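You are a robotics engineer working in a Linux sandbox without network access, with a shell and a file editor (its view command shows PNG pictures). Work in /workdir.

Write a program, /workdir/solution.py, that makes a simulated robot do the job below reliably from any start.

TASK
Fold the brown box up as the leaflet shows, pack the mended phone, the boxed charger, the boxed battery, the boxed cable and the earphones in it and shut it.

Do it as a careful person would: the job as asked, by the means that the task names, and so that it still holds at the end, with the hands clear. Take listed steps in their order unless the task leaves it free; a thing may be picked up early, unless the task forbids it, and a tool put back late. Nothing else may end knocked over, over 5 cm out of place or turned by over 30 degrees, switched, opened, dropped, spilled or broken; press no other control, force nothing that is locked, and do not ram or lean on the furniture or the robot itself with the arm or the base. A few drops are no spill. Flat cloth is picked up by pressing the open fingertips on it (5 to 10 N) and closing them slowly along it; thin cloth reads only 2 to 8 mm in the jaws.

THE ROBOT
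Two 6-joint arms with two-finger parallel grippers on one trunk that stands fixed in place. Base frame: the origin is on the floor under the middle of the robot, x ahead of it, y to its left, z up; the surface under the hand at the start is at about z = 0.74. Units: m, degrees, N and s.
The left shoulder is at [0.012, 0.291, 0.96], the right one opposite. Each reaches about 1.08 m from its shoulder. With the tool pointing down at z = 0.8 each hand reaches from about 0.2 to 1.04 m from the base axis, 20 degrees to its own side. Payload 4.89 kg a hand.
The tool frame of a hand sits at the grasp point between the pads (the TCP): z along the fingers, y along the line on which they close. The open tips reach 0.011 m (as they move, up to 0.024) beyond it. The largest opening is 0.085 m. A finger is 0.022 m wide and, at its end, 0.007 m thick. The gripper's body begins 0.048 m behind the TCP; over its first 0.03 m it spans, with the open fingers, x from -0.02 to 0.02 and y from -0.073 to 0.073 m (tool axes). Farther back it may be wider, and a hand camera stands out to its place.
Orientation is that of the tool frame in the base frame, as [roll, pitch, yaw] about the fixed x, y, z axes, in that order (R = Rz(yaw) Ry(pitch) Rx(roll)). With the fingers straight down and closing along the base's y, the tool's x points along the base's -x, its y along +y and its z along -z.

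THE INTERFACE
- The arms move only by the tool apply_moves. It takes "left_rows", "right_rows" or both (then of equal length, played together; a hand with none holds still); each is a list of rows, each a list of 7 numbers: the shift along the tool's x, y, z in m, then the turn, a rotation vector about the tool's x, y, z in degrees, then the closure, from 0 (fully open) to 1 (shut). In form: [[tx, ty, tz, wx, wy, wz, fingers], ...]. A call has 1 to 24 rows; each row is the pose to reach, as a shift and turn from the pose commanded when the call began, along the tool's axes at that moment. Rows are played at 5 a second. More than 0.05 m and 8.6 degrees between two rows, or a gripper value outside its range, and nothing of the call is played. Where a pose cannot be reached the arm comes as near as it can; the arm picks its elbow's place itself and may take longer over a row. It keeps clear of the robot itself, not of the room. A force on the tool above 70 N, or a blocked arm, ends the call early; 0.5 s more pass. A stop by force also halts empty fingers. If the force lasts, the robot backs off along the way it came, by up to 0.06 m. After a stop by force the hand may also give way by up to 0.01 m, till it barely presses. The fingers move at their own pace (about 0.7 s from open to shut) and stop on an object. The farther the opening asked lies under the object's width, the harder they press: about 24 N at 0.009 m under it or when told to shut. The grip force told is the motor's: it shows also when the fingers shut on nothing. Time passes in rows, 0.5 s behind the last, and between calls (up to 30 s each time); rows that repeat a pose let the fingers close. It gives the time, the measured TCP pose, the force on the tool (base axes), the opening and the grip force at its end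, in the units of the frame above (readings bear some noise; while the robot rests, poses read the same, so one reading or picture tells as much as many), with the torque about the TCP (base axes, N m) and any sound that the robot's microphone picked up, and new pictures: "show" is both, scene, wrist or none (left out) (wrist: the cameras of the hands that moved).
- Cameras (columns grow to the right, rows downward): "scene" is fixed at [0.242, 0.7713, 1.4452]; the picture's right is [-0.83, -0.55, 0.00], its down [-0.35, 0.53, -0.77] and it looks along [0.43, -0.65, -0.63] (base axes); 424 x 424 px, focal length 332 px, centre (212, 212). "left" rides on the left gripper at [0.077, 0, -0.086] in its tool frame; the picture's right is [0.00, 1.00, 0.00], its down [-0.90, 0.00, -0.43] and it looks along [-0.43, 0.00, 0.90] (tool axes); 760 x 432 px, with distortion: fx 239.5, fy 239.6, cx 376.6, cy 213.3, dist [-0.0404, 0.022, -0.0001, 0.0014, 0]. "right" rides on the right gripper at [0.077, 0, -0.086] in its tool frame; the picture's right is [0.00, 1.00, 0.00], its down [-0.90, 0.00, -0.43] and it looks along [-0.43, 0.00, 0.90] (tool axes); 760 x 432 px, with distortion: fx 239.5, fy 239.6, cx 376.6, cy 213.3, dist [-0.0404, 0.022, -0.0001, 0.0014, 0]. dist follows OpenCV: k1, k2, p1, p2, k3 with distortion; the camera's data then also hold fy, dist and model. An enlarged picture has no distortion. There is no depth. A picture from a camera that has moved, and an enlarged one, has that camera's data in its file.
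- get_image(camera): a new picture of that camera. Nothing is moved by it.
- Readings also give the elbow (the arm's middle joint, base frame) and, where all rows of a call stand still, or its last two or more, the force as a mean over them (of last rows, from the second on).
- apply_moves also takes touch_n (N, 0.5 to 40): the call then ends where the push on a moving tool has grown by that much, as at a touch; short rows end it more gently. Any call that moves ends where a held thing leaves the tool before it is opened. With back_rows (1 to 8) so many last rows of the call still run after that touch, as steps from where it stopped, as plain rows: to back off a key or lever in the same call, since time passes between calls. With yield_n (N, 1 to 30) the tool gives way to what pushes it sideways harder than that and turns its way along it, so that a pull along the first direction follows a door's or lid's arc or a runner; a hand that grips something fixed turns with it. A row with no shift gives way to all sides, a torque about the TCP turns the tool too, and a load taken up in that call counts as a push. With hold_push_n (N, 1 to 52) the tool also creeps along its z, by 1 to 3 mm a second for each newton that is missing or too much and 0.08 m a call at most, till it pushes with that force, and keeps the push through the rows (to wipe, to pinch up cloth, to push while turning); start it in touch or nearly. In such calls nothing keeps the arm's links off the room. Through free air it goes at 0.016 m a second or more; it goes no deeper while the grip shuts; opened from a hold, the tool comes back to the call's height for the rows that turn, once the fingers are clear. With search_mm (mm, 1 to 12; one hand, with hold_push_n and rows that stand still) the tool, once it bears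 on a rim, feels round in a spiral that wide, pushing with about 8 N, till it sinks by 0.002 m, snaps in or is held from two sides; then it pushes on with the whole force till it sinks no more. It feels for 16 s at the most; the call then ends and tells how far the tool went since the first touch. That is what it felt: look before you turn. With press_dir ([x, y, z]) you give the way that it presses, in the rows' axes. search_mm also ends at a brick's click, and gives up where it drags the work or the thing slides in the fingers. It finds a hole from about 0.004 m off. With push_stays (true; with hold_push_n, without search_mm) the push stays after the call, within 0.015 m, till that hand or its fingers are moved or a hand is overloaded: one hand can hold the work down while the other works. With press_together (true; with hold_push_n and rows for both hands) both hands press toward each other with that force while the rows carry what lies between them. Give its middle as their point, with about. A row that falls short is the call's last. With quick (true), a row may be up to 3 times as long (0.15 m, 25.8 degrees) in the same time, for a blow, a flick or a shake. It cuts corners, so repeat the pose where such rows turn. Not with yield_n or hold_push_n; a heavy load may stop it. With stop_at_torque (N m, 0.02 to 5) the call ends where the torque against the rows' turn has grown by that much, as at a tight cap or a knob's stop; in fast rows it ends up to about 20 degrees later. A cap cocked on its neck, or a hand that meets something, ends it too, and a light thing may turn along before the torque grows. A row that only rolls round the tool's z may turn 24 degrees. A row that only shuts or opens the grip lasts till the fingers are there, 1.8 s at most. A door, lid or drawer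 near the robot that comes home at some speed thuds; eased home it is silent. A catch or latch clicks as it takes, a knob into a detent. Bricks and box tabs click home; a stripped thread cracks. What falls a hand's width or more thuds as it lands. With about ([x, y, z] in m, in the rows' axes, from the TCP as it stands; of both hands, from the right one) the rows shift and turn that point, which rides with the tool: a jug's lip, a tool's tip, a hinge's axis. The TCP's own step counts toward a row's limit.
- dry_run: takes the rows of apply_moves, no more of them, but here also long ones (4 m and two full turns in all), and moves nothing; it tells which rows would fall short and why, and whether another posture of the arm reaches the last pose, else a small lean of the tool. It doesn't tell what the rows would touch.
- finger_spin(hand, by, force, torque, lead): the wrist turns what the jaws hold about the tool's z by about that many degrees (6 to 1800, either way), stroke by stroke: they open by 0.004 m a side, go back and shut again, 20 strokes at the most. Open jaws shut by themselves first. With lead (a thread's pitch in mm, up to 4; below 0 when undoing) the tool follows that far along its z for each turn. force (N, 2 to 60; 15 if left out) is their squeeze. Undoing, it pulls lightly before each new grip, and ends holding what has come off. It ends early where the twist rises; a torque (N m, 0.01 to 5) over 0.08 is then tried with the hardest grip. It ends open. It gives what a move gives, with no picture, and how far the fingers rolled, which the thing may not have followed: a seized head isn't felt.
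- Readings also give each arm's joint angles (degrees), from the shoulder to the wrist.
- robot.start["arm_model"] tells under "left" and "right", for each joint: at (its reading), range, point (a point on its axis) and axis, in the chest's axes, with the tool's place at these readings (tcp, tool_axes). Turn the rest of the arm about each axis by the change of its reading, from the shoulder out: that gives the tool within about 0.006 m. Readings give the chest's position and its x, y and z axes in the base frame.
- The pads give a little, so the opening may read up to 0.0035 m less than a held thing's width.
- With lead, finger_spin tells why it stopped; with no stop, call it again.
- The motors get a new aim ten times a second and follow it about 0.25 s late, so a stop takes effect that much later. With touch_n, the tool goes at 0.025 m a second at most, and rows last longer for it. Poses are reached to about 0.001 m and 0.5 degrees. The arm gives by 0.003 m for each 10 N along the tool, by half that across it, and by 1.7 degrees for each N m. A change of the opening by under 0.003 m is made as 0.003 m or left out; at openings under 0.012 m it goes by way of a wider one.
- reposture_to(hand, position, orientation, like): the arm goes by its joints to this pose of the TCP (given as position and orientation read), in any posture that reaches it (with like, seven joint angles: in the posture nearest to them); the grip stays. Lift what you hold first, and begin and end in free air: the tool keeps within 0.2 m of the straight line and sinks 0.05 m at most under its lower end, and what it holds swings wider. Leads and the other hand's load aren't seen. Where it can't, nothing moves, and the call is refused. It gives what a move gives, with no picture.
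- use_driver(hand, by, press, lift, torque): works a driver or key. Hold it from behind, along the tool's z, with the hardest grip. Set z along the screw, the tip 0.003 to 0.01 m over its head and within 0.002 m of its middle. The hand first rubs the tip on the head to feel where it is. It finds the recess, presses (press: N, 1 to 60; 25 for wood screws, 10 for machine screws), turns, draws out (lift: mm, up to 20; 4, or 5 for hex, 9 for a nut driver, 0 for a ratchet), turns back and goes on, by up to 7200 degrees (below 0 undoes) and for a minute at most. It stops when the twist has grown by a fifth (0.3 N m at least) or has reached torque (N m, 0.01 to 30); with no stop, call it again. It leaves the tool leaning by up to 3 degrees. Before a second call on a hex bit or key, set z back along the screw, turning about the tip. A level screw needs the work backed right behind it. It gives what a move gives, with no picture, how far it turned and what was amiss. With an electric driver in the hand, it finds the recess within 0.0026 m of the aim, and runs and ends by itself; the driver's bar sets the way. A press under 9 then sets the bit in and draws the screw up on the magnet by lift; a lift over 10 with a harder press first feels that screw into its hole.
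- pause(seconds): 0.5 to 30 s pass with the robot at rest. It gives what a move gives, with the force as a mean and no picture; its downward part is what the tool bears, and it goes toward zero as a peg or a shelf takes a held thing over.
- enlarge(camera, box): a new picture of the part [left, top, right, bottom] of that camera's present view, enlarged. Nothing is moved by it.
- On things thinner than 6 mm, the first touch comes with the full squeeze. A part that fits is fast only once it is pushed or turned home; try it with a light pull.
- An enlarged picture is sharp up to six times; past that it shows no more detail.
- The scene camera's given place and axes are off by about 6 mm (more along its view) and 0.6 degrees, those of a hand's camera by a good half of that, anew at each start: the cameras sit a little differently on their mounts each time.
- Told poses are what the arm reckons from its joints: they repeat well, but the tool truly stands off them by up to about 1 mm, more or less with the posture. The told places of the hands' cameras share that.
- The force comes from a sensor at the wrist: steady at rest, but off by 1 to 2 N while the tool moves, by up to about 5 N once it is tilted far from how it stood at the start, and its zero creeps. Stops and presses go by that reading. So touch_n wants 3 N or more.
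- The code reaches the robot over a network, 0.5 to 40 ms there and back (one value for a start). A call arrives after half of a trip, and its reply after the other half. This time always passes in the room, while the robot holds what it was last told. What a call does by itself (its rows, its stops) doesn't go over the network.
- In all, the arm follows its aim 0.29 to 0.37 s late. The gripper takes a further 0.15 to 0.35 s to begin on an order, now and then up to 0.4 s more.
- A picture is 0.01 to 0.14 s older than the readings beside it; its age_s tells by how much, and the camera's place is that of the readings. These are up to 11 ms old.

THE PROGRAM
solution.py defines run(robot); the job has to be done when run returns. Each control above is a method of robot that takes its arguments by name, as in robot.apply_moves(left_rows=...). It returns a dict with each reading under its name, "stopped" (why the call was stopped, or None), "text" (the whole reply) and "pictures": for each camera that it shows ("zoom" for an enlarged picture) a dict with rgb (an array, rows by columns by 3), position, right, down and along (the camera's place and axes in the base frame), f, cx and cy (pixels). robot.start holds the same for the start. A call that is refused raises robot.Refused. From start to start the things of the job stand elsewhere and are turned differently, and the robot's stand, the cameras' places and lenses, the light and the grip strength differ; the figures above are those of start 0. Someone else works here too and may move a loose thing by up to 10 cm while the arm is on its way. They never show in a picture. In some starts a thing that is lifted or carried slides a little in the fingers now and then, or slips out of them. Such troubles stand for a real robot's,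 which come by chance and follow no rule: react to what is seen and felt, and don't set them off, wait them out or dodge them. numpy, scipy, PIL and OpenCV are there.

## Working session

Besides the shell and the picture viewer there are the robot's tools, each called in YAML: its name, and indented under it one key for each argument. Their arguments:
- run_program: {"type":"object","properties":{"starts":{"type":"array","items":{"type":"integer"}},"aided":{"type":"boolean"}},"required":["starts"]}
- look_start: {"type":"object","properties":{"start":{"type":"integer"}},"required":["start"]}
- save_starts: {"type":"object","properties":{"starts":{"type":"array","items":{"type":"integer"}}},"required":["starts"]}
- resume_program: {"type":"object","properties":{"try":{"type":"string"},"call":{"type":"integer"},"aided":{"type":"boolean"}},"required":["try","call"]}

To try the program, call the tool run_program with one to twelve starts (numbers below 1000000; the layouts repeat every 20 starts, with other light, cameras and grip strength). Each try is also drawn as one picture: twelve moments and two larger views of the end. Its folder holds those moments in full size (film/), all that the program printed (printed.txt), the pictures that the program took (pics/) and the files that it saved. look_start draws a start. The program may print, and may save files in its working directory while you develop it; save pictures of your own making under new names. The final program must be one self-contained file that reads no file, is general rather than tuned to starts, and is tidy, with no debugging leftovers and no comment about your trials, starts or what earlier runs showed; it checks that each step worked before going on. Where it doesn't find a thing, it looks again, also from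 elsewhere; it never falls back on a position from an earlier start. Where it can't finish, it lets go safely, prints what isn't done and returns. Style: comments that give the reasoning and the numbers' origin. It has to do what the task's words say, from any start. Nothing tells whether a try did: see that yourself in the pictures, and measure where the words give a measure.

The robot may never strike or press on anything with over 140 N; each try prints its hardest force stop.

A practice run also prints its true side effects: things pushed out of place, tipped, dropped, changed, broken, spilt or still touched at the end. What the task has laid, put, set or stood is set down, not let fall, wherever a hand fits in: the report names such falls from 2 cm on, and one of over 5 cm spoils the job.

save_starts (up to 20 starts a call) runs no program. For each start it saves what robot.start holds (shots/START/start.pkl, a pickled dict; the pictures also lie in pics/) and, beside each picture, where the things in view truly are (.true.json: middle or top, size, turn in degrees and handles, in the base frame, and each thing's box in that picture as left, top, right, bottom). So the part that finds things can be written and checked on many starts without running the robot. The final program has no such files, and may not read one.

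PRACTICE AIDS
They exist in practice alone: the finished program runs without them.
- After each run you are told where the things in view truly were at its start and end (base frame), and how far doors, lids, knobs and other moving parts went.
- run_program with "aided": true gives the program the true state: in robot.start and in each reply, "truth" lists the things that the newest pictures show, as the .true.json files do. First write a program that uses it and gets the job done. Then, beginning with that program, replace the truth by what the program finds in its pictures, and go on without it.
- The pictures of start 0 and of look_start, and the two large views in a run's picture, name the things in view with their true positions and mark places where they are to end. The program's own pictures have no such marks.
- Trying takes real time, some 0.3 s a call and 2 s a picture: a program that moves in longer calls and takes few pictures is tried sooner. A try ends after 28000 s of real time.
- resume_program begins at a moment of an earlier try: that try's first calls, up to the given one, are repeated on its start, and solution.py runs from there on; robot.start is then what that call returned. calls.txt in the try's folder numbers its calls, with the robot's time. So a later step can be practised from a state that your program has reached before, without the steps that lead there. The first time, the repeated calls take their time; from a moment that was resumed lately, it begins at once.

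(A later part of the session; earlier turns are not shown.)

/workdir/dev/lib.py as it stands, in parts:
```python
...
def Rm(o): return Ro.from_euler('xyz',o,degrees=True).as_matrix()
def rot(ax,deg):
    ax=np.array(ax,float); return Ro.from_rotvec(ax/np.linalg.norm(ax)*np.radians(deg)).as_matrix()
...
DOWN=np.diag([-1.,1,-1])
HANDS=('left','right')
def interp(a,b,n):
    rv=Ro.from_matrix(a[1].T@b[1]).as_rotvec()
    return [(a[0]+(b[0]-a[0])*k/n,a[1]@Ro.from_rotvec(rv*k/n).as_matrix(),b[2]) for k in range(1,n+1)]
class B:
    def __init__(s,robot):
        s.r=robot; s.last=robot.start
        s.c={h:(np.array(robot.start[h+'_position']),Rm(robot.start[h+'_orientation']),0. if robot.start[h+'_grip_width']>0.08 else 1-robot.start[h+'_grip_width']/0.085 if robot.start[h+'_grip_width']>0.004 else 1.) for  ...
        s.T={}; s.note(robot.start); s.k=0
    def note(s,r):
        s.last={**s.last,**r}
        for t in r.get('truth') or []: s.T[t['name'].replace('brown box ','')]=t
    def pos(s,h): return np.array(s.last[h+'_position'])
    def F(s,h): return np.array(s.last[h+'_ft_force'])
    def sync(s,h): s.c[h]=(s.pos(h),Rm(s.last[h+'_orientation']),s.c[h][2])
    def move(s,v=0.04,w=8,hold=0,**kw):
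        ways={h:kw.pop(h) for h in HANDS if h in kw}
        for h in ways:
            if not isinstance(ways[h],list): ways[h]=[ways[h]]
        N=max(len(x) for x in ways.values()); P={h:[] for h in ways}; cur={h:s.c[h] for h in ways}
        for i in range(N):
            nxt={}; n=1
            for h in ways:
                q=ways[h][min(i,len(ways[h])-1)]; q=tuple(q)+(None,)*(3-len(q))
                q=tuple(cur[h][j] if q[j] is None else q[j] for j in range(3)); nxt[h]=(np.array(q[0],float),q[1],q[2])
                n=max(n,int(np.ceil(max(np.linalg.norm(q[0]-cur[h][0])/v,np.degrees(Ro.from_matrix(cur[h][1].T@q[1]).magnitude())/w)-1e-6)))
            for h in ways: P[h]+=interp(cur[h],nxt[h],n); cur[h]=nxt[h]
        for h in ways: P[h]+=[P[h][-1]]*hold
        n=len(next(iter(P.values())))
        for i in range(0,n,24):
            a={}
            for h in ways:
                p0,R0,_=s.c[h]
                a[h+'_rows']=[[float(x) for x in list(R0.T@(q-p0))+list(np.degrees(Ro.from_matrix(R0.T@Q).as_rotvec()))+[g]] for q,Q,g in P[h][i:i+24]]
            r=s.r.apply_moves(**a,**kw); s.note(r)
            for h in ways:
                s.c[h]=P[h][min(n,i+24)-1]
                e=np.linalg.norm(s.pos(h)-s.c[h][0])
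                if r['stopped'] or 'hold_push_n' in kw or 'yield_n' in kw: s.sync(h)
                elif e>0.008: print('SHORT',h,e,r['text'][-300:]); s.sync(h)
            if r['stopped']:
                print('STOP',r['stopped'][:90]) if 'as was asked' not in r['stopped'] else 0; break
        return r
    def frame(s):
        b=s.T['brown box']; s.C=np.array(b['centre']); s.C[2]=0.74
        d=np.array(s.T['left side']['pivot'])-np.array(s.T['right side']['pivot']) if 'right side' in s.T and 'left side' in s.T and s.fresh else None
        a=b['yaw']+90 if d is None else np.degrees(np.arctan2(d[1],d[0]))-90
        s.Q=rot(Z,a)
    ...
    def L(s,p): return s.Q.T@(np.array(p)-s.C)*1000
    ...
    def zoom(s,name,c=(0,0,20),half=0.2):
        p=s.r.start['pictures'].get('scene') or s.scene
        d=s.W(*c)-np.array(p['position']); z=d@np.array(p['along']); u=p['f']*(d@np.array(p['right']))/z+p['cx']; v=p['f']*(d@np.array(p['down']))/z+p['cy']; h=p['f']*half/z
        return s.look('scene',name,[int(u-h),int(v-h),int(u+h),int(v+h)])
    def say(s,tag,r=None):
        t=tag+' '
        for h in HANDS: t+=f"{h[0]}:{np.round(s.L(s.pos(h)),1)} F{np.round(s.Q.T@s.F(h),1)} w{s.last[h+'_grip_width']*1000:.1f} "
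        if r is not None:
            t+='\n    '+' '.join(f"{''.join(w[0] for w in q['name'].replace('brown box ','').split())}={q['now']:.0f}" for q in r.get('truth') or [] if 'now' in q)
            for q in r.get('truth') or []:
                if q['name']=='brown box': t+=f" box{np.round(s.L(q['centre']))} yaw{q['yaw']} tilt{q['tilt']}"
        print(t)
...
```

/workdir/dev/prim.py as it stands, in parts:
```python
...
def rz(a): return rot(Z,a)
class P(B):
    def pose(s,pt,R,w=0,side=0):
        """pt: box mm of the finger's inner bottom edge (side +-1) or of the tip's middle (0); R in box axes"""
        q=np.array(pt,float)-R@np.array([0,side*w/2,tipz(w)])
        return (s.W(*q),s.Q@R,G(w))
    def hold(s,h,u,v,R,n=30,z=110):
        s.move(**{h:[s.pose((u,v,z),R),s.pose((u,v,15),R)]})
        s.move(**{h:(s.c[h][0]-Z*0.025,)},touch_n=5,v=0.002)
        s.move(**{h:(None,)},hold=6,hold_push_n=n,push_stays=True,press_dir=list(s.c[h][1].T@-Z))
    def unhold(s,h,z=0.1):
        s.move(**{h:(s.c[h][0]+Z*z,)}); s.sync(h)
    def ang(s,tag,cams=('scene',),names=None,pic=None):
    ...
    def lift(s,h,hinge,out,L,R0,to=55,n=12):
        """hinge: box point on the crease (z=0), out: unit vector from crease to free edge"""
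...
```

run_program:
  starts: [12]
  aided: true

```text
start 12: the program ran to its end; ended at 115 s after 48 calls; force stops 0; side effects: parcel is still touched; picture: runs/013_start12/film.png
truly, at the start (base frame, m): brown box middle [0.599, -0.018, 0.741], turned -88.0 degrees; mended phone middle [0.53, -0.305, 0.754], turned -103.0 degrees; brown box inside top [0.601, -0.018, 0.743], turned -88.0 degrees; boxed charger middle [0.623, -0.305, 0.758], turned -110.0 degrees; boxed battery middle [0.595, -0.406, 0.754], turned -101.0 degrees; boxed cable middle [0.71, -0.329, 0.755], turned -104.0 degrees; earphones middle [0.682, -0.43, 0.755], turned -112.0 degrees; brown box left side middle [0.593, 0.116, 0.741], turned to 0.0 degrees (shut 90.0, open 0.0); brown box left front ear middle [0.487, 0.112, 0.741], turned to 0.0 degrees (shut 90.0, open 0.0); brown box front wall middle [0.495, -0.022, 0.741], turned to -0.0 degrees (shut 90.0, open 0.0); brown box wall top middle [0.469, -0.023, 0.741], turned to -0.0 degrees (shut 90.0, open 0.0); brown box left back ear middle [0.697, 0.121, 0.741], turned to 0.0 degrees (shut 90.0, open 0.0); brown box inner wall middle [0.444, -0.024, 0.741], turned to -0.0 degrees (shut 90.0, open 0.0); brown box back wall middle [0.703, -0.013, 0.741], turned to -0.0 degrees (shut 90.0, open 0.0); small black mat middle [0.613, -0.359, 0.743], turned -106.0 degrees; brown box right side middle [0.605, -0.152, 0.741], turned to 0.0 degrees (shut 90.0, open 0.0)
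truly, at the end (base frame, m): brown box middle [0.6, -0.017, 0.741], turned -88.0 degrees; mended phone middle [0.53, -0.305, 0.754], turned -103.0 degrees; brown box inside top [0.602, -0.017, 0.743], turned -88.0 degrees; boxed charger middle [0.623, -0.305, 0.758], turned -110.0 degrees; boxed battery middle [0.595, -0.406, 0.754], turned -101.0 degrees; boxed cable middle [0.71, -0.329, 0.755], turned -104.0 degrees; earphones middle [0.682, -0.43, 0.755], turned -112.0 degrees; brown box right side middle [0.605, -0.135, 0.763], turned to 73.0 degrees (shut 90.0, open 0.0); brown box left side middle [0.595, 0.117, 0.741], turned to 0.0 degrees (shut 90.0, open 0.0); brown box right back ear middle [0.709, -0.131, 0.763], turned to -0.9 degrees (shut 90.0, open 0.0); brown box right front ear middle [0.499, -0.14, 0.763], turned to -0.8 degrees (shut 90.0, open 0.0); brown box left back ear middle [0.698, 0.121, 0.742], turned to 0.0 degrees (shut 90.0, open 0.0); brown box left front ear middle [0.488, 0.112, 0.742], turned to -0.0 degrees (shut 90.0, open 0.0); brown box front wall middle [0.496, -0.021, 0.742], turned to 0.0 degrees (shut 90.0, open 0.0); brown box back wall middle [0.705, -0.013, 0.741], turned to 0.0 degrees (shut 90.0, open 0.0); brown box wall top middle [0.47, -0.023, 0.742], turned to -0.0 degrees (shut 90.0, open 0.0)
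truly, parts that move: brown box left side turns from 90 (shut) to 0 (open) degrees: 0 at the start, 0 to 0 on the way, 0 at the end; brown box left front ear turns from 90 (shut) to 0 (open) degrees: 0 at the start, 0 to 0 on the way, -0 at the end; brown box front wall turns from 90 (shut) to 0 (open) degrees: -0 at the start, -0 to -0 on the way, 0 at the end; brown box wall top turns from 90 (shut) to 0 (open) degrees: -0 at the start, -0 to -0 on the way, -0 at the end; brown box left back ear turns from 90 (shut) to 0 (open) degrees: 0 at the start, 0 to 0 on the way, 0 at the end; brown box inner wall turns from 90 (shut) to 0 (open) degrees: -0 at the start, -0 to -0 on the way, -0 at the end; brown box back wall turns from 90 (shut) to 0 (open) degrees: -0 at the start, -0 to -0 on the way, 0 at the end; brown box right side turns from 90 (shut) to 0 (open) degrees: 0 at the start, 0 to 139 on the way, 73 at the end
lifted box=([0.0, 1.0, 1.0], -88.0, 0) rs=34.7
 l:[ 0.6 80.2 28.5] F[-4.1  2.4 30.6] w0.0 r:[  -0.4 -103.7   38.4] F[ 1.2 -9.4  0. ] w85.6 
   rel rs=11.8
at50 rs=41.1
   F [ 0.6 -8.9  0.2]
   rel rs=32.4
at70 rs=64.4
   F [ 0.1 -5.6  2.5]
   rel rs=34.0
at90 rs=85.2
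   F [-0.1 -4.5  1.4]
   rel rs=41.5
at105 rs=96.6
   F [ 0.2 -5.4  3.1]
   rel rs=47.6
at115 rs=106.6
   F [ 1.  -6.  -0.3]
   rel rs=52.9
at125 rs=118.2
   F [-1.2 -6.3 -0.8]
   rel rs=59.4
at150 rs=139.0
   F [ -0.1 -12.7   3.3]
   rel rs=73.0
   30s rs=73.0
```

```bash
cd /workdir; cat > dev/e1.py <<'E'
def run(robot):
    b=P(robot); b.note(robot.get_image(camera='scene')); b.frame()
    b.scene=robot.get_image(camera='scene')['pictures']['scene']
    R=rot(np.cross(Z,[0,-1,0]),3)@DOWN; side=-1
    b.c['right']=b.c['right'][:2]+(0.,)
    b.move(right=[b.pose((0,-140,30),R,85,side),b.pose((0,-100,30),R,85,side),b.pose((0,-78,30),R,85,side)],v=0.008,hold=1)
    for z in (22,18,15,12,9,6):
        b.move(right=b.pose((0,-78,z),R,85,side),v=0.004,hold=2); b.ang(f'z{z}',['right'],['rs']); print('   F',np.round(b.Q.T@b.F('right'),1),np.round(b.L(b.pos('right')),1))
        if z in(15,9,6):
            b.move(right=[b.pose((0,-80,30),R,85,side),b.pose((0,-140,30),R,85,side)],v=0.008,hold=1); b.ang('   rel',['right'],['rs'])
            if z>6: b.move(right=[b.pose((0,-78,30),R,85,side)],v=0.008)
    robot.pause(seconds=30); b.ang('   30s',['right'],['rs'])
E
sed -i "s/p=s.r.start\['pictures'\].get('scene') or s.scene/p=getattr(s,'scene',None) or s.r.start['pictures']['scene']/" dev/lib.py
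cat dev/lib.py dev/prim.py dev/e1.py > solution.py
```

```text
(no output)
```

resume_program:
  try: "runs/013_start12"
  call: 46
  aided: true

```text
start 12: the program ran to its end; ended at 142 s after 25 calls; force stops 0; side effects: parcel is still touched; picture: runs/014_start12/film.png
truly, at the start (base frame, m): brown box middle [0.599, -0.018, 0.741], turned -88.0 degrees; mended phone middle [0.53, -0.305, 0.754], turned -103.0 degrees; brown box inside top [0.601, -0.018, 0.743], turned -88.0 degrees; boxed charger middle [0.623, -0.305, 0.758], turned -110.0 degrees; boxed battery middle [0.595, -0.406, 0.754], turned -101.0 degrees; boxed cable middle [0.71, -0.329, 0.755], turned -104.0 degrees; earphones middle [0.682, -0.43, 0.755], turned -112.0 degrees; brown box left side middle [0.593, 0.116, 0.741], turned to 0.0 degrees (shut 90.0, open 0.0); brown box left front ear middle [0.487, 0.112, 0.741], turned to 0.0 degrees (shut 90.0, open 0.0); brown box front wall middle [0.495, -0.022, 0.741], turned to -0.0 degrees (shut 90.0, open 0.0); brown box wall top middle [0.469, -0.023, 0.741], turned to -0.0 degrees (shut 90.0, open 0.0); brown box left back ear middle [0.697, 0.121, 0.741], turned to 0.0 degrees (shut 90.0, open 0.0); brown box inner wall middle [0.444, -0.024, 0.741], turned to -0.0 degrees (shut 90.0, open 0.0); brown box back wall middle [0.703, -0.013, 0.741], turned to -0.0 degrees (shut 90.0, open 0.0); small black mat middle [0.613, -0.359, 0.743], turned -106.0 degrees; brown box right side middle [0.605, -0.152, 0.741], turned to 0.0 degrees (shut 90.0, open 0.0)
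truly, at the end (base frame, m): brown box middle [0.601, -0.017, 0.741], turned -88.0 degrees; mended phone middle [0.53, -0.305, 0.754], turned -103.0 degrees; brown box inside top [0.602, -0.017, 0.743], turned -88.0 degrees; boxed charger middle [0.623, -0.305, 0.758], turned -110.0 degrees; boxed battery middle [0.595, -0.406, 0.754], turned -101.0 degrees; boxed cable middle [0.71, -0.329, 0.755], turned -104.0 degrees; earphones middle [0.682, -0.43, 0.755], turned -112.0 degrees; brown box right side middle [0.605, -0.127, 0.764], turned to 92.7 degrees (shut 90.0, open 0.0); brown box left side middle [0.595, 0.117, 0.741], turned to 0.0 degrees (shut 90.0, open 0.0); brown box right back ear middle [0.704, -0.139, 0.765], turned to -38.0 degrees (shut 90.0, open 0.0); brown box right front ear middle [0.505, -0.149, 0.765], turned to -38.0 degrees (shut 90.0, open 0.0); brown box left back ear middle [0.698, 0.121, 0.742], turned to 0.0 degrees (shut 90.0, open 0.0); brown box left front ear middle [0.488, 0.112, 0.742], turned to -0.0 degrees (shut 90.0, open 0.0); brown box front wall middle [0.496, -0.021, 0.742], turned to 0.0 degrees (shut 90.0, open 0.0); brown box back wall middle [0.705, -0.013, 0.741], turned to 0.0 degrees (shut 90.0, open 0.0); brown box wall top middle [0.47, -0.023, 0.742], turned to -0.0 degrees (shut 90.0, open 0.0)
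truly, parts that move: brown box left side turns from 90 (shut) to 0 (open) degrees: 0 at the start, 0 to 0 on the way, 0 at the end; brown box left front ear turns from 90 (shut) to 0 (open) degrees: 0 at the start, 0 to 0 on the way, -0 at the end; brown box front wall turns from 90 (shut) to 0 (open) degrees: -0 at the start, -0 to -0 on the way, 0 at the end; brown box wall top turns from 90 (shut) to 0 (open) degrees: -0 at the start, -0 to -0 on the way, -0 at the end; brown box left back ear turns from 90 (shut) to 0 (open) degrees: 0 at the start, 0 to 0 on the way, 0 at the end; brown box inner wall turns from 90 (shut) to 0 (open) degrees: -0 at the start, -0 to -0 on the way, -0 at the end; brown box back wall turns from 90 (shut) to 0 (open) degrees: -0 at the start, -0 to -0 on the way, 0 at the end; brown box right side turns from 90 (shut) to 0 (open) degrees: 0 at the start, 0 to 160.2 on the way, 92.7 at the end
z22 rs=143.2
   F [-1.2 -3.7 10. ] [  0.2 -36.5  37.9]
z18 rs=147.0
   F [-1.7 -5.6 10.6] [  0.1 -36.7  34.5]
z15 rs=150.7
   F [-1.5 -4.3 11. ] [  0.  -36.8  31.5]
   rel rs=85.2
z12 rs=155.8
   F [-0.8 -3.3  9.5] [  0.6 -36.4  28.1]
z9 rs=159.2
   F [-1.8 -3.4 10.7] [  0.4 -36.6  25.4]
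   rel rs=90.7
z6 rs=160.2
   F [-2.7 -5.  14.9] [  0.2 -36.6  24.1]
   rel rs=92.7
   30s rs=92.7
```

```bash
cd /workdir; cat >> dev/prim.py <<'E'
    def side(s,h,sv_):
        out=np.array([0,sv_,0.]); hinge=out*111.5
        R,side=s.lift(h,hinge,out,45,DOWN,to=35)
        def pt(d,z): return s.pose(hinge+out*d+Z*z,R,85,side)
        s.move(**{h:[pt(54,25)]},v=0.01); s.sync(h)
        way=[pt(54,2)]
        for a in np.radians(np.arange(12,81,6)): way.append(pt(45*np.cos(a)+1.5*np.sin(a)-1.5,max(2,min(45*np.sin(a)-8,28))))
        way+=[pt(-20,28),pt(-33,24),pt(-35,6)]
        s.move(**{h:way},v=0.008,hold=3); s.ang('peak',[h]); s.say('')
        s.move(**{h:[pt(-30,30),pt(20,35),pt(20,70)]},v=0.012); s.sync(h)
    def ear(s,h,su,sv_,R,peak=150,start=-50,z=15,r=35):
        H=np.array([su*78.2,sv_*111.5,0])
        def pt(f,z):
            f=np.radians(f); d=np.array([su*np.cos(f),-sv_*np.sin(f),0]); n=np.array([su*np.sin(f),sv_*np.cos(f),0])
            return s.pose(H+r*d+n*(1.5+11*abs(n@R[:,0])+7*abs(n@R[:,1]))+Z*z,R)
        s.move(**{h:[pt(start,70),pt(start,z)]})
        s.move(**{h:[pt(f,z) for f in np.linspace(start,peak,17)[1:]]},hold=2); s.ang('peak',[h]); s.say('')
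        s.move(**{h:[pt(f,z) for f in np.linspace(peak,60,6)[1:]]+[pt(60,70)]})
E
cat > dev/e1.py <<'E'
def run(robot):
    b=P(robot); b.frame()
    RL=rot(X,-25)@rz(-90)@DOWN; RR=rot(X,25)@rz(90)@DOWN
    b.hold('left',0,70,RL)
    b.side('right',-1); b.ang('R side',['right'])
    b.unhold('left'); b.move(left=b.pose((0,200,150),DOWN,85))
    b.hold('right',0,-40,RR,z=80)
    b.side('left',1); b.ang('L side',['left','scene'],pic='a')
    for pk in (120,140,155):
        b.ear('left',-1,1,rz(-90)@DOWN,pk,start=-55 if pk==120 else 0); b.ang('ear',['left'])
    b.ear('left',1,1,rz(-90)@DOWN,160,start=-55); b.ang('ear',['left','scene'],pic='b')
E
cat dev/lib.py dev/prim.py dev/e1.py > solution.py
```

```text
(no output)
```

run_program:
  starts: [12]
  aided: true

```text
start 12: the program ran to its end; ended at 101 s after 50 calls; force stops 0; side effects: parcel is still touched; picture: runs/015_start12/film.png
truly, at the start (base frame, m): brown box middle [0.599, -0.018, 0.741], turned -88.0 degrees; mended phone middle [0.53, -0.305, 0.754], turned -103.0 degrees; brown box inside top [0.601, -0.018, 0.743], turned -88.0 degrees; boxed charger middle [0.623, -0.305, 0.758], turned -110.0 degrees; boxed battery middle [0.595, -0.406, 0.754], turned -101.0 degrees; boxed cable middle [0.71, -0.329, 0.755], turned -104.0 degrees; earphones middle [0.682, -0.43, 0.755], turned -112.0 degrees; brown box left side middle [0.593, 0.116, 0.741], turned to 0.0 degrees (shut 90.0, open 0.0); brown box left front ear middle [0.487, 0.112, 0.741], turned to 0.0 degrees (shut 90.0, open 0.0); brown box front wall middle [0.495, -0.022, 0.741], turned to -0.0 degrees (shut 90.0, open 0.0); brown box wall top middle [0.469, -0.023, 0.741], turned to -0.0 degrees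 (shut 90.0, open 0.0); brown box left back ear middle [0.697, 0.121, 0.741], turned to 0.0 degrees (shut 90.0, open 0.0); brown box inner wall middle [0.444, -0.024, 0.741], turned to -0.0 degrees (shut 90.0, open 0.0); brown box back wall middle [0.703, -0.013, 0.741], turned to -0.0 degrees (shut 90.0, open 0.0); small black mat middle [0.613, -0.359, 0.743], turned -106.0 degrees; brown box right side middle [0.605, -0.152, 0.741], turned to 0.0 degrees (shut 90.0, open 0.0)
truly, at the end (base frame, m): brown box middle [0.601, -0.018, 0.741], turned -87.0 degrees; brown box inside top [0.603, -0.018, 0.743], turned -87.0 degrees; brown box right side middle [0.607, -0.131, 0.764], turned to 85.4 degrees (shut 90.0, open 0.0); brown box left back ear middle [0.679, 0.075, 0.767], turned to 81.7 degrees (shut 90.0, open 0.0); brown box back wall middle [0.706, -0.013, 0.742], turned to 0.1 degrees (shut 90.0, open 0.0); brown box front wall middle [0.497, -0.023, 0.742], turned to 0.0 degrees (shut 90.0, open 0.0); brown box right back ear middle [0.705, -0.143, 0.763], turned to -38.9 degrees (shut 90.0, open 0.0); brown box left side middle [0.596, 0.097, 0.764], turned to 81.6 degrees (shut 90.0, open 0.0); brown box right front ear middle [0.507, -0.154, 0.763], turned to -38.8 degrees (shut 90.0, open 0.0); brown box left lid wing middle [0.802, 0.115, 0.742], turned to 0.0 degrees (shut 90.0, open 0.0); brown box wall top middle [0.471, -0.024, 0.742], turned to -0.0 degrees (shut 90.0, open 0.0); brown box lid middle [0.804, -0.009, 0.742], turned to -0.1 degrees (shut 90.0, open 0.0); brown box left front ear middle [0.513, 0.065, 0.768], turned to 77.8 degrees (shut 90.0, open 0.0); brown box inner wall middle [0.446, -0.025, 0.742], turned to -0.0 degrees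 (shut 90.0, open 0.0); brown box right lid wing middle [0.813, -0.133, 0.742], turned to 0.0 degrees (shut 90.0, open 0.0); brown box lid flap middle [0.899, -0.004, 0.742], turned to 0.0 degrees (shut 90.0, open 0.0)
truly, parts that move: brown box left side turns from 90 (shut) to 0 (open) degrees: 0 at the start, 0 to 161.8 on the way, 81.6 at the end; brown box left front ear turns from 90 (shut) to 0 (open) degrees: 0 at the start, -78.9 to 148.6 on the way, 77.8 at the end; brown box front wall turns from 90 (shut) to 0 (open) degrees: -0 at the start, -0 to -0 on the way, 0 at the end; brown box wall top turns from 90 (shut) to 0 (open) degrees: -0 at the start, -0 to -0 on the way, -0 at the end; brown box left back ear turns from 90 (shut) to 0 (open) degrees: 0 at the start, -78.9 to 157.7 on the way, 81.7 at the end; brown box inner wall turns from 90 (shut) to 0 (open) degrees: -0 at the start, -0 to -0 on the way, -0 at the end; brown box back wall turns from 90 (shut) to 0 (open) degrees: -0 at the start, -0 to 0.1 on the way, 0.1 at the end; brown box right side turns from 90 (shut) to 0 (open) degrees: 0 at the start, 0 to 161.6 on the way, 85.4 at the end
80.0]
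chest position: [-0.0006, -0.0, 0.96]
chest axes: [[1.0, 0.0, 0.0007], [0.0, 1.0, 0.0], [-0.0007, 0.0, 1.0]]
R side box=([1.0, 1.0, 1.0], -88.0, 0) rs=85.5 rbe=-38.9 rfe=-38.8
SHORT left 0.012716131487209402 .0851
right_grip_force: 0.1
right_joint angles: [15.8, 31.5, 0.0, 102.5, 135.1, 85.3, 13.1]
right_elbow: [0.2719, -0.3529, 1.323]
left joints allow a turn about the tool's z of: [100.0, -240.0]
chest position: [0.0, -0.0, 0.9599]
chest axes: [[1.0, 0.0, 0.0001], [0.0, 1.0, 0.0], [-0.0001, 0.0, 1.0]]
SHORT left 0.009447561951973521 ip_force: 35.1
right_joint angles: [11.6, 37.4, 0.0, 107.0, 148.7, 65.5, -80.2]
right_elbow: [0.311, -0.3612, 1.298]
left joints allow a turn about the tool's z of: [200.0, -140.0]
chest position: [-0.0013, 0.0001, 0.9601]
chest axes: [[1.0, 0.0, 0.0012], [0.0, 1.0, -0.0001], [-0.0012, 0.0001, 1.0]]
peak box=([2.0, -1.0, 1.0], -87.0, 0) ls=161.8 rs=85.5 lfe=-78.9 lbe=-78.9 rbe=-38.9 rfe=-38.8
 l:[ 0.9 35.3 24.8] F[-6.4 18.1 34.2] w85.6 r:[  1.6 -51.4  27.8] F[-4.5 -5.7 28.2] w0.0 
SHORT left 0.010755245514934232 
right_grip_force: 34.8
right_joint angles: [11.6, 37.4, 0.0, 107.0, 148.7, 65.4, -80.2]
right_elbow: [0.3112, -0.361, 1.2978]
left joints allow a turn about the tool's z of: [190.0, -150.0]
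chest position: [-0.0008, 0.0, 0.9599]
chest axes: [[1.0, 0.0, 0.0007], [0.0, 1.0, 0.0], [-0.0007, 0.0, 1.0]]
L side box=([2.0, -1.0, 1.0], -87.0, 0) ls=86.3 rs=85.5 lfe=-39.3 lbe=-39.4 rbe=-38.9 rfe=-38.8
peak box=([2.0, -0.0, 1.0], -87.0, 0) lfe=122.0 rs=85.5 ls=90.3 rbe=-38.9 rfe=-38.8
 l:[-71.4  74.3  38.8] F[-1.   0.2  0. ] w0.0 r:[  2.  -51.2  27.8] F[-5.6 -5.1 29.6] w0.0 
ear box=([2.0, -0.0, 1.0], -87.0, 0) rs=85.5 lfe=62.6 rbe=-38.9 rfe=-38.8 ls=83.6
peak box=([2.0, -0.0, 1.0], -87.0, 0) lfe=135.2 rs=85.5 ls=83.0 rbe=-38.9 rfe=-38.8
 l:[-60.5  77.5  38.6] F[-0.8  0.   1.2] w0.0 r:[  2.  -51.1  27.8] F[-2.9 -2.5 28.9] w0.0 
ear box=([2.0, -0.0, 1.0], -87.0, 0) rs=85.5 lfe=70.1 rbe=-38.9 rfe=-38.8 ls=81.6
peak box=([2.0, -0.0, 1.0], -87.0, 0) lfe=148.6 rs=85.5 ls=81.6 rbe=-38.9 rfe=-38.8
 l:[-52.3  83.1  38.7] F[-0.5  0.   0.1] w0.0 r:[  2.1 -51.   27.8] F[-2.7 -2.9 29.3] w0.0 
ear box=([2.0, -0.0, 1.0], -87.0, 0) rs=85.5 lfe=77.8 rbe=-38.9 rfe=-38.8 ls=81.6
peak box=([2.0, -0.0, 1.0], -87.0, 0) lbe=157.7 ls=82.2 rs=85.4 rbe=-38.9 rfe=-38.8 lfe=77.8
 l:[51.  86.3 38.3] F[ 0.4 -0.2  0.3] w0.0 r:[  2.1 -50.9  27.8] F[-2.2 -2.5 29.3] w0.0 
ear box=([2.0, -0.0, 1.0], -87.0, 0) rs=85.4 lbe=81.7 rbe=-38.9 ls=81.6 rfe=-38.8
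```

```bash
cd /workdir; python3 - <<'E'
s=open('dev/lib.py').read()
s=s.replace("""                if r['stopped'] or 'hold_push_n' in kw or 'yield_n' in kw: s.sync(h)
                elif e>0.008: print('SHORT',h,e,r['text'][-300:]); s.sync(h)""","""                if r['stopped'] or 'yield_n' in kw: s.sync(h)
                elif 'hold_push_n' in kw: s.sync(h,True)
                elif e>0.005+0.0004*np.linalg.norm(s.F(h)): print('SHORT',h,round(e,4),[l for l in r['text'].split('\\n') if 'short' in l or 'reach' in l]); s.sync(h)""")
s=s.replace("""    def sync(s,h): s.c[h]=(s.pos(h),Rm(s.last[h+'_orientation']),s.c[h][2])""","""    def sync(s,h,loaded=False):
        R=Rm(s.last[h+'_orientation']); p=s.pos(h)
        if loaded: p=p-R@(np.array([2e-4,2e-4,3e-4])*(R.T@s.F(h))); R=s.c[h][1]
        s.c[h]=(p,R,s.c[h][2])""")
open('dev/lib.py','w').write(s)
s=open('dev/prim.py').read()
s=s.replace("pt(-35,6)]","pt(-35,9)]")
s=s.replace("s.move(**{h:way},v=0.008,hold=3); s.ang('peak',[h]); s.say('')\n","s.move(**{h:way},v=0.008,hold=3); s.ang('peak',[h]); s.say('')\n        if stay: return pt\n").replace("def side(s,h,sv_):","def side(s,h,sv_,stay=False):")
open('dev/prim.py','w').write(s)
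E
cat > dev/e1.py <<'E'
def run(robot):
    b=P(robot); b.frame()
    RL=rot(X,-25)@rz(-90)@DOWN; RR=rot(X,25)@rz(90)@DOWN
    b.hold('left',0,70,RL)
    pt=b.side('right',-1,True)
    def A(t): b.ang(t,['right'],['rs','rfe'])
    def rel(v):
        b.move(right=[pt(-30,30)],v=0.008); b.move(right=[pt(15,35)],v=v,hold=1)
    def press(t):
        b.move(right=[pt(-20,30),pt(-33,24),pt(-35,9)],v=0.008,hold=1)
        if t: robot.pause(seconds=t)
        A(f'  peak {t}')
    rel(0.012); A('first')
    press(0); rel(0.012); A('second')
    press(0); rel(0.002); A('slow')
    press(5); rel(0.012); A('5s')
    press(20); rel(0.012); A('20s')
    robot.pause(seconds=30); A('wait30')
    # push it outward from inside
    b.move(right=[pt(15,60),pt(-25,60),pt(-25,35)])
    for d in (-6,-3,0,4,10):
        b.move(right=[pt(d,35)],v=0.004,hold=1); A(f'  out {d}'); b.move(right=[pt(-25,35)],v=0.004,hold=1); A('back')
E
cat dev/lib.py dev/prim.py dev/e1.py > solution.py
```

```text
(no output)
```

run_program:
  starts: [12]
  aided: true

```text
start 12: the program ran to its end; ended at 138 s after 59 calls; force stops 0; side effects: parcel is still touched; picture: runs/016_start12/film.png
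truly, at the start (base frame, m): brown box middle [0.599, -0.018, 0.741], turned -88.0 degrees; mended phone middle [0.53, -0.305, 0.754], turned -103.0 degrees; brown box inside top [0.601, -0.018, 0.743], turned -88.0 degrees; boxed charger middle [0.623, -0.305, 0.758], turned -110.0 degrees; boxed battery middle [0.595, -0.406, 0.754], turned -101.0 degrees; boxed cable middle [0.71, -0.329, 0.755], turned -104.0 degrees; earphones middle [0.682, -0.43, 0.755], turned -112.0 degrees; brown box left side middle [0.593, 0.116, 0.741], turned to 0.0 degrees (shut 90.0, open 0.0); brown box left front ear middle [0.487, 0.112, 0.741], turned to 0.0 degrees (shut 90.0, open 0.0); brown box front wall middle [0.495, -0.022, 0.741], turned to -0.0 degrees (shut 90.0, open 0.0); brown box wall top middle [0.469, -0.023, 0.741], turned to -0.0 degrees (shut 90.0, open 0.0); brown box left back ear middle [0.697, 0.121, 0.741], turned to 0.0 degrees (shut 90.0, open 0.0); brown box inner wall middle [0.444, -0.024, 0.741], turned to -0.0 degrees (shut 90.0, open 0.0); brown box back wall middle [0.703, -0.013, 0.741], turned to -0.0 degrees (shut 90.0, open 0.0); small black mat middle [0.613, -0.359, 0.743], turned -106.0 degrees; brown box right side middle [0.605, -0.152, 0.741], turned to 0.0 degrees (shut 90.0, open 0.0)
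truly, at the end (base frame, m): brown box middle [0.602, -0.019, 0.741], turned -87.0 degrees; mended phone middle [0.53, -0.305, 0.754], turned -103.0 degrees; brown box inside top [0.604, -0.019, 0.743], turned -87.0 degrees; boxed charger middle [0.623, -0.305, 0.758], turned -110.0 degrees; boxed battery middle [0.595, -0.406, 0.754], turned -101.0 degrees; boxed cable middle [0.71, -0.329, 0.755], turned -104.0 degrees; earphones middle [0.682, -0.43, 0.755], turned -112.0 degrees; brown box left side middle [0.596, 0.115, 0.742], turned to 1.4 degrees (shut 90.0, open 0.0); brown box right side middle [0.608, -0.133, 0.764], turned to 82.4 degrees (shut 90.0, open 0.0); brown box front wall middle [0.498, -0.024, 0.742], turned to 0.1 degrees (shut 90.0, open 0.0); brown box left back ear middle [0.699, 0.12, 0.742], turned to 0.0 degrees (shut 90.0, open 0.0); brown box left front ear middle [0.489, 0.11, 0.742], turned to 0.0 degrees (shut 90.0, open 0.0); brown box back wall middle [0.706, -0.014, 0.742], turned to 0.0 degrees (shut 90.0, open 0.0); brown box right front ear middle [0.508, -0.156, 0.761], turned to -39.0 degrees (shut 90.0, open 0.0); brown box right back ear middle [0.705, -0.146, 0.761], turned to -43.1 degrees (shut 90.0, open 0.0); brown box wall top middle [0.472, -0.025, 0.742], turned to -0.0 degrees (shut 90.0, open 0.0)
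truly, parts that move: brown box left side turns from 90 (shut) to 0 (open) degrees: 0 at the start, 0 to 1.4 on the way, 1.4 at the end; brown box left front ear turns from 90 (shut) to 0 (open) degrees: 0 at the start, 0 to 0 on the way, 0 at the end; brown box front wall turns from 90 (shut) to 0 (open) degrees: -0 at the start, -0 to 0.1 on the way, 0.1 at the end; brown box wall top turns from 90 (shut) to 0 (open) degrees: -0 at the start, -0 to -0 on the way, -0 at the end; brown box left back ear turns from 90 (shut) to 0 (open) degrees: 0 at the start, 0 to 0 on the way, 0 at the end; brown box inner wall turns from 90 (shut) to 0 (open) degrees: -0 at the start, -0 to -0 on the way, -0 at the end; brown box back wall turns from 90 (shut) to 0 (open) degrees: -0 at the start, -0 to 0.4 on the way, 0 at the end; brown box right side turns from 90 (shut) to 0 (open) degrees: 0 at the start, 0 to 159.7 on the way, 82.4 at the end
peak box=([1.0, 1.0, 1.0], -88.0, 0) rs=158.3 rbe=-68.5 rfe=-68.6
 l:[ 0.4 81.1 28.5] F[-4.3  2.3 29.5] w0.0 r:[  0.5 -35.6  26.2] F[-3.6 -5.4 12.8] w85.6 
first rs=81.6 rfe=-32.0
  peak 0 rs=158.7 rfe=-71.0
second rs=85.9 rfe=-34.1
  peak 0 rs=159.0 rfe=-72.2
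slow rs=88.7 rfe=-35.9
  peak 5 rs=159.5 rfe=-74.6
5s rs=94.7 rfe=-41.6
  peak 20 rs=159.7 rfe=-75.3
20s rs=95.6 rfe=-43.0
wait30 rs=95.6 rfe=-43.0
  out -6 rs=82.8 rfe=-43.0
back rs=83.0 rfe=-43.0
  out -3 rs=81.8 rfe=-42.2
back rs=82.9 rfe=-42.2
  out 0 rs=80.6 rfe=-41.9
back rs=82.8 rfe=-41.8
  out 4 rs=78.3 rfe=-41.6
back rs=82.8 rfe=-41.2
  out 10 rs=72.9 rfe=-40.3
back rs=82.4 rfe=-39.0
```

View /workdir/runs/015_start12/b_left.png

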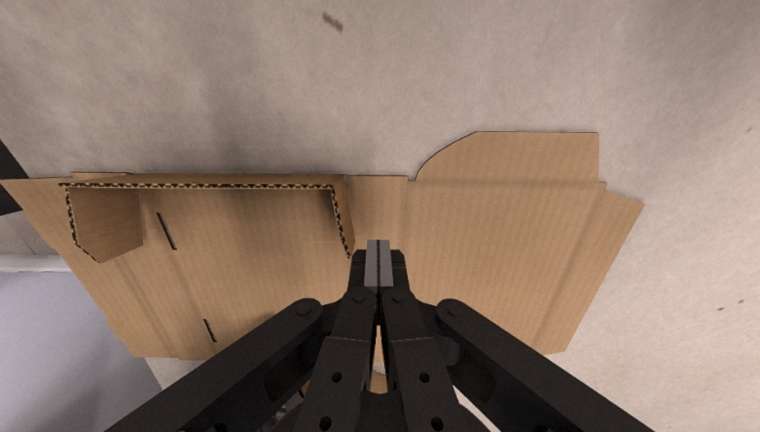

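```bash
cd /workdir; python3 - <<'E'
s=open('dev/prim.py').read()
s=s.replace("s.move(**{h:way},v=0.008,hold=3); s.ang('peak',[h]); s.say('')\n","s.move(**{h:way},v=0.008,hold=1); s.r.pause(seconds=7)\n")
s=s.replace("hold=2); s.ang('peak',[h]); s.say('')","hold=2); s.r.pause(seconds=5); s.ang('peak',[h],[('l' if sv_>0 else 'r')+('f' if su<0 else 'b')+'e'])")
s=s.replace("peak=150,start=-50,z=15","peak=148,start=-58,z=8")
open('dev/prim.py','w').write(s)
E
cat > dev/e1.py <<'E'
def run(robot):
    b=P(robot); b.frame()
    RL=rot(X,-25)@rz(-90)@DOWN; RR=rot(X,25)@rz(90)@DOWN
    b.hold('left',0,70,RL)
    b.side('right',-1)
    b.unhold('left'); b.move(left=b.pose((0,200,150),DOWN,85))
    b.hold('right',0,-40,RR,z=80)
    b.side('left',1); b.ang('L side',['left'])
    b.ear('left',-1,1,rz(-90)@DOWN)
    b.ear('left',1,1,rz(-90)@DOWN); b.ang('ears',['left'])
    b.unhold('right'); b.move(right=b.pose((0,-200,150),rz(90)@DOWN))
    b.hold('left',30,45,RL,z=90)
    b.ear('right',1,-1,rz(90)@DOWN)
    b.ear('right',-1,-1,rz(90)@DOWN); b.ang('ears',['right','scene'],pic='a')
    h='right'; out=-X; hinge=out*81.5
    R,side=b.lift(h,hinge,out,96,rz(90)@DOWN,to=30,n=7); b.ang('lift',[h]); b.say('')
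    def pt(d,z): return b.pose(hinge+out*d+Z*z,R,85,side)
    b.move(right=pt(105,48),v=0.01); b.sync(h); b.ang('rel',[h])
E
cat dev/lib.py dev/prim.py dev/e1.py > solution.py
```

```text
(no output)
```

run_program:
  starts: [12]
  aided: true

```text
start 12: the program ran to its end; ended at 159 s after 62 calls; force stops 0; side effects: parcel is still touched; picture: runs/017_start12/film.png
truly, at the start (base frame, m): brown box middle [0.599, -0.018, 0.741], turned -88.0 degrees; mended phone middle [0.53, -0.305, 0.754], turned -103.0 degrees; brown box inside top [0.601, -0.018, 0.743], turned -88.0 degrees; boxed charger middle [0.623, -0.305, 0.758], turned -110.0 degrees; boxed battery middle [0.595, -0.406, 0.754], turned -101.0 degrees; boxed cable middle [0.71, -0.329, 0.755], turned -104.0 degrees; earphones middle [0.682, -0.43, 0.755], turned -112.0 degrees; brown box left side middle [0.593, 0.116, 0.741], turned to 0.0 degrees (shut 90.0, open 0.0); brown box left front ear middle [0.487, 0.112, 0.741], turned to 0.0 degrees (shut 90.0, open 0.0); brown box front wall middle [0.495, -0.022, 0.741], turned to -0.0 degrees (shut 90.0, open 0.0); brown box wall top middle [0.469, -0.023, 0.741], turned to -0.0 degrees (shut 90.0, open 0.0); brown box left back ear middle [0.697, 0.121, 0.741], turned to 0.0 degrees (shut 90.0, open 0.0); brown box inner wall middle [0.444, -0.024, 0.741], turned to -0.0 degrees (shut 90.0, open 0.0); brown box back wall middle [0.703, -0.013, 0.741], turned to -0.0 degrees (shut 90.0, open 0.0); small black mat middle [0.613, -0.359, 0.743], turned -106.0 degrees; brown box right side middle [0.605, -0.152, 0.741], turned to 0.0 degrees (shut 90.0, open 0.0)
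truly, at the end (base frame, m): brown box middle [0.601, -0.027, 0.741], turned -108.0 degrees; mended phone middle [0.53, -0.305, 0.754], turned -103.0 degrees; brown box inside top [0.603, -0.028, 0.743], turned -108.0 degrees; boxed charger middle [0.623, -0.305, 0.758], turned -110.0 degrees; boxed battery middle [0.595, -0.406, 0.754], turned -101.0 degrees; boxed cable middle [0.71, -0.329, 0.755], turned -104.0 degrees; earphones middle [0.682, -0.43, 0.755], turned -112.0 degrees; brown box left side middle [0.635, 0.078, 0.764], turned to 92.4 degrees (shut 90.0, open 0.0); brown box wall top middle [0.477, 0.012, 0.742], turned to -0.0 degrees (shut 90.0, open 0.0); brown box inner wall middle [0.453, 0.02, 0.742], turned to -0.0 degrees (shut 90.0, open 0.0); brown box front wall middle [0.502, 0.004, 0.742], turned to 0.0 degrees (shut 90.0, open 0.0); brown box right front ear middle [0.466, -0.116, 0.766], turned to -35.1 degrees (shut 90.0, open 0.0); brown box left front ear middle [0.537, 0.085, 0.763], turned to 53.9 degrees (shut 90.0, open 0.0); brown box left back ear middle [0.734, 0.059, 0.764], turned to -29.4 degrees (shut 90.0, open 0.0); brown box back wall middle [0.701, -0.059, 0.742], turned to 0.0 degrees (shut 90.0, open 0.0); brown box right side middle [0.568, -0.131, 0.764], turned to 96.1 degrees (shut 90.0, open 0.0)
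truly, parts that move: brown box left side turns from 90 (shut) to 0 (open) degrees: 0 at the start, 0 to 159.9 on the way, 92.4 at the end; brown box left front ear turns from 90 (shut) to 0 (open) degrees: 0 at the start, -76 to 94.1 on the way, 53.9 at the end; brown box front wall turns from 90 (shut) to 0 (open) degrees: -0 at the start, -0 to -0 on the way, 0 at the end; brown box wall top turns from 90 (shut) to 0 (open) degrees: -0 at the start, -0 to 0.1 on the way, -0 at the end; brown box left back ear turns from 90 (shut) to 0 (open) degrees: 0 at the start, -76 to 0 on the way, -29.4 at the end; brown box inner wall turns from 90 (shut) to 0 (open) degrees: -0 at the start, -0 to 0.1 on the way, -0 at the end; brown box back wall turns from 90 (shut) to 0 (open) degrees: -0 at the start, -0 to 0.1 on the way, 0 at the end; brown box right side turns from 90 (shut) to 0 (open) degrees: 0 at the start, 0 to 161 on the way, 96.1 at the end
SHORT left 0.0059 []
L side box=([2.0, -0.0, 1.0], -88.0, 0) rs=93.6 ls=94.4 lfe=-42.4 lbe=-42.5 rbe=-40.0 rfe=-40.0
peak lfe=94.1
peak lbe=-29.4
ears box=([2.0, -32.0, 1.0], -99.0, 0) lbe=-29.4 rs=93.1 ls=92.4 rbe=-39.9 lfe=54.1 rfe=-39.9
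peak rbe=-39.9
peak rfe=-78.9
ears box=([3.0, -9.0, 1.0], -108.0, 0) ls=92.4 rfe=-35.1 rs=96.1 lfe=53.9 lbe=-29.4
lift box=([2.0, -9.0, 1.0], -108.0, 0) ls=92.4 rfe=-35.1 lfe=53.9 lbe=-29.4 rs=96.1
 l:[34.7 57.8 28.7] F[ 4.6  7.5 29.9] w0.0 r:[-111.4    0.2   63.9] F[-0.  -0.6 -0.9] w84.9 
rel box=([2.0, -9.0, 1.0], -108.0, 0) ls=92.4 rfe=-35.1 lfe=53.9 lbe=-29.4 rs=96.1
```

```bash
cd /workdir; python3 - <<'E'
s=open('dev/prim.py').read()
s=s.replace("""            f=np.radians(f); d=np""","""            r=np.interp(f,[30,110],[44,28]); f=np.radians(f); d=np""")
s=s.replace("np.linspace(start,peak,17)[1:]]},hold=2)","np.linspace(start,peak,17)[1:]]},hold=2,touch_n=10)")
open('dev/prim.py','w').write(s)
s=open('dev/lib.py').read()
s=s.replace("""        s.T={}; s.note(robot.start); s.k=0""","""        s.T={}; s.note(robot.start); s.k=0
        for h in HANDS: s.sync(h,True)
        if 'scene' not in robot.start.get('pictures',{}):
            r=robot.get_image(camera='scene'); s.scene=r['pictures']['scene']; s.note(r)""")
s=s.replace("print('STOP',r['stopped'][:90]) if 'as was asked' not in r['stopped'] else 0","print('STOP',r['stopped'][:90]) if 'as was asked' not in r['stopped'] or kw.get('touch_n',0)>5 else 0")
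open('dev/lib.py','w').write(s)
E
cat dev/lib.py dev/prim.py dev/e1.py > solution.py
```

```text
(no output)
```

run_program:
  starts: [12]
  aided: true

```text
start 12: the program ran to its end; ended at 170 s after 62 calls; force stops 0; side effects: parcel is still touched; picture: runs/018_start12/film.png
truly, at the start (base frame, m): brown box middle [0.599, -0.018, 0.741], turned -88.0 degrees; mended phone middle [0.53, -0.305, 0.754], turned -103.0 degrees; brown box inside top [0.601, -0.018, 0.743], turned -88.0 degrees; boxed charger middle [0.623, -0.305, 0.758], turned -110.0 degrees; boxed battery middle [0.595, -0.406, 0.754], turned -101.0 degrees; boxed cable middle [0.71, -0.329, 0.755], turned -104.0 degrees; earphones middle [0.682, -0.43, 0.755], turned -112.0 degrees; brown box left side middle [0.593, 0.116, 0.741], turned to 0.0 degrees (shut 90.0, open 0.0); brown box left front ear middle [0.487, 0.112, 0.741], turned to 0.0 degrees (shut 90.0, open 0.0); brown box front wall middle [0.495, -0.022, 0.741], turned to -0.0 degrees (shut 90.0, open 0.0); brown box wall top middle [0.469, -0.023, 0.741], turned to -0.0 degrees (shut 90.0, open 0.0); brown box left back ear middle [0.697, 0.121, 0.741], turned to 0.0 degrees (shut 90.0, open 0.0); brown box inner wall middle [0.444, -0.024, 0.741], turned to -0.0 degrees (shut 90.0, open 0.0); brown box back wall middle [0.703, -0.013, 0.741], turned to -0.0 degrees (shut 90.0, open 0.0); small black mat middle [0.613, -0.359, 0.743], turned -106.0 degrees; brown box right side middle [0.605, -0.152, 0.741], turned to 0.0 degrees (shut 90.0, open 0.0)
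truly, at the end (base frame, m): brown box middle [0.602, -0.017, 0.741], turned -87.0 degrees; mended phone middle [0.53, -0.305, 0.754], turned -103.0 degrees; brown box inside top [0.604, -0.017, 0.743], turned -87.0 degrees; boxed charger middle [0.623, -0.305, 0.758], turned -110.0 degrees; boxed battery middle [0.595, -0.406, 0.754], turned -101.0 degrees; boxed cable middle [0.71, -0.329, 0.755], turned -104.0 degrees; earphones middle [0.682, -0.43, 0.755], turned -112.0 degrees; brown box inner wall middle [0.447, -0.024, 0.742], turned to -0.1 degrees (shut 90.0, open 0.0); brown box wall top middle [0.472, -0.023, 0.742], turned to -0.5 degrees (shut 90.0, open 0.0); brown box left back ear middle [0.679, 0.074, 0.766], turned to 85.4 degrees (shut 90.0, open 0.0); brown box left side middle [0.597, 0.096, 0.764], turned to 86.2 degrees (shut 90.0, open 0.0); brown box front wall middle [0.498, -0.022, 0.742], turned to 0.7 degrees (shut 90.0, open 0.0); brown box back wall middle [0.706, -0.013, 0.741], turned to 0.0 degrees (shut 90.0, open 0.0); brown box right front ear middle [0.526, -0.105, 0.766], turned to 85.5 degrees (shut 90.0, open 0.0); brown box left front ear middle [0.517, 0.064, 0.766], turned to 82.9 degrees (shut 90.0, open 0.0); brown box right back ear middle [0.685, -0.101, 0.766], turned to 88.3 degrees (shut 90.0, open 0.0)
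truly, parts that move: brown box left side turns from 90 (shut) to 0 (open) degrees: 0 at the start, 0 to 159.9 on the way, 86.2 at the end; brown box left front ear turns from 90 (shut) to 0 (open) degrees: 0 at the start, -75.8 to 142.5 on the way, 82.9 at the end; brown box front wall turns from 90 (shut) to 0 (open) degrees: -0 at the start, -0 to 0.7 on the way, 0.7 at the end; brown box wall top turns from 90 (shut) to 0 (open) degrees: -0 at the start, -0.5 to -0 on the way, -0.5 at the end; brown box left back ear turns from 90 (shut) to 0 (open) degrees: 0 at the start, -75.8 to 146.4 on the way, 85.4 at the end; brown box inner wall turns from 90 (shut) to 0 (open) degrees: -0 at the start, -0.1 to -0 on the way, -0.1 at the end; brown box back wall turns from 90 (shut) to 0 (open) degrees: -0 at the start, -0 to -0 on the way, 0 at the end; brown box right side turns from 90 (shut) to 0 (open) degrees: 0 at the start, 0 to 158.8 on the way, 86.3 at the end
SHORT left 0.0058 []
L side box=([2.0, -0.0, 1.0], -88.0, 0) rs=93.6 ls=94.4 lbe=-42.4 lfe=-42.4 rbe=-40.0 rfe=-40.0
peak lfe=142.2
peak lbe=146.2
ears box=([2.0, 1.0, 1.0], -87.0, 0) rs=93.6 lbe=85.4 rbe=-40.0 rfe=-40.0 ls=86.2
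peak rbe=150.1
peak rfe=146.4
ears box=([3.0, 1.0, 1.0], -87.0, 0) lbe=85.4 ls=86.2 rfe=85.6 lfe=82.9 rs=86.3
lift box=([3.0, 1.0, 1.0], -87.0, 0) fw=0.7 lbe=85.4 ls=86.2 rfe=85.5 lfe=82.9 rbe=88.3
 l:[31.9 53.9 28.7] F[-2.4  1.  28.8] w0.0 r:[-117.4    0.1   58.9] F[-0.4 -0.1 -0.1] w85.1 
rel box=([3.0, 1.0, 1.0], -87.0, 0) lbe=85.4 ls=86.2 fw=0.7 rfe=85.5 lfe=82.9 rbe=88.3
```

```bash
cd /workdir; tail -14 runs/018_start12/calls.txt; cat > dev/e2.py <<'E'
def run(robot):
    b=P(robot); b.C=np.array([0.602,-0.017,0.74]); b.Q=rz(2.7)
    b.say('start')
    h='right'; out=-X; hinge=out*81.5; L=96
    side=np.sign((rz(90)@DOWN)[:,1]@out); R=rot(np.cross(Z,out),3)@rz(90)@DOWN
    def pt(d,z): return b.pose(hinge+out*d+Z*z,R,85,side)
    for n in (8,12):
        b.move(right=[pt(104,60),pt(104,8)])
        b.move(right=(b.c[h][0]-Z*0.02,),touch_n=3,v=0.002); b.say('touch')
        b.move(right=(None,),hold=12,hold_push_n=n,press_dir=list(b.c[h][1].T@b.Q@-out),push_stays=True); b.say('push')
        p0=b.c[h][0]; o=b.Q@out
        for a in np.radians([2,4,7,10,14,18,22,26,30]):
            b.move(right=(p0+(-o*(L*(1-np.cos(a))+1.5*np.sin(a))+Z*(L*np.sin(a)+1.5*(1-np.cos(a))))/1000,),v=0.002,hold=1)
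            A=b.ang(f'{np.degrees(a):.0f} {np.round(b.L(b.pos(h)),1)} {np.round(b.Q.T@b.F(h),1)}',['left','scene'],['fw','wt','iw'])
            if a>0.1 and abs(b.F(h)[0])<1: break
        b.move(right=pt(110,50)); b.sync(h); b.ang('rel',['scene'],['fw','wt','iw'])
E
cat dev/lib.py dev/prim.py dev/e2.py > solution.py
```

```text
49 143.4 s apply_moves
50 150.1 s apply_moves
51 155.6 s pause
52 155.6 s get_image
53 157.7 s apply_moves
54 157.7 s get_image
55 157.9 s enlarge
56 159.6 s apply_moves
57 161.8 s apply_moves
58 164.5 s apply_moves
59 168.7 s apply_moves
60 168.8 s get_image
61 170.0 s apply_moves
62 170.1 s get_image
```

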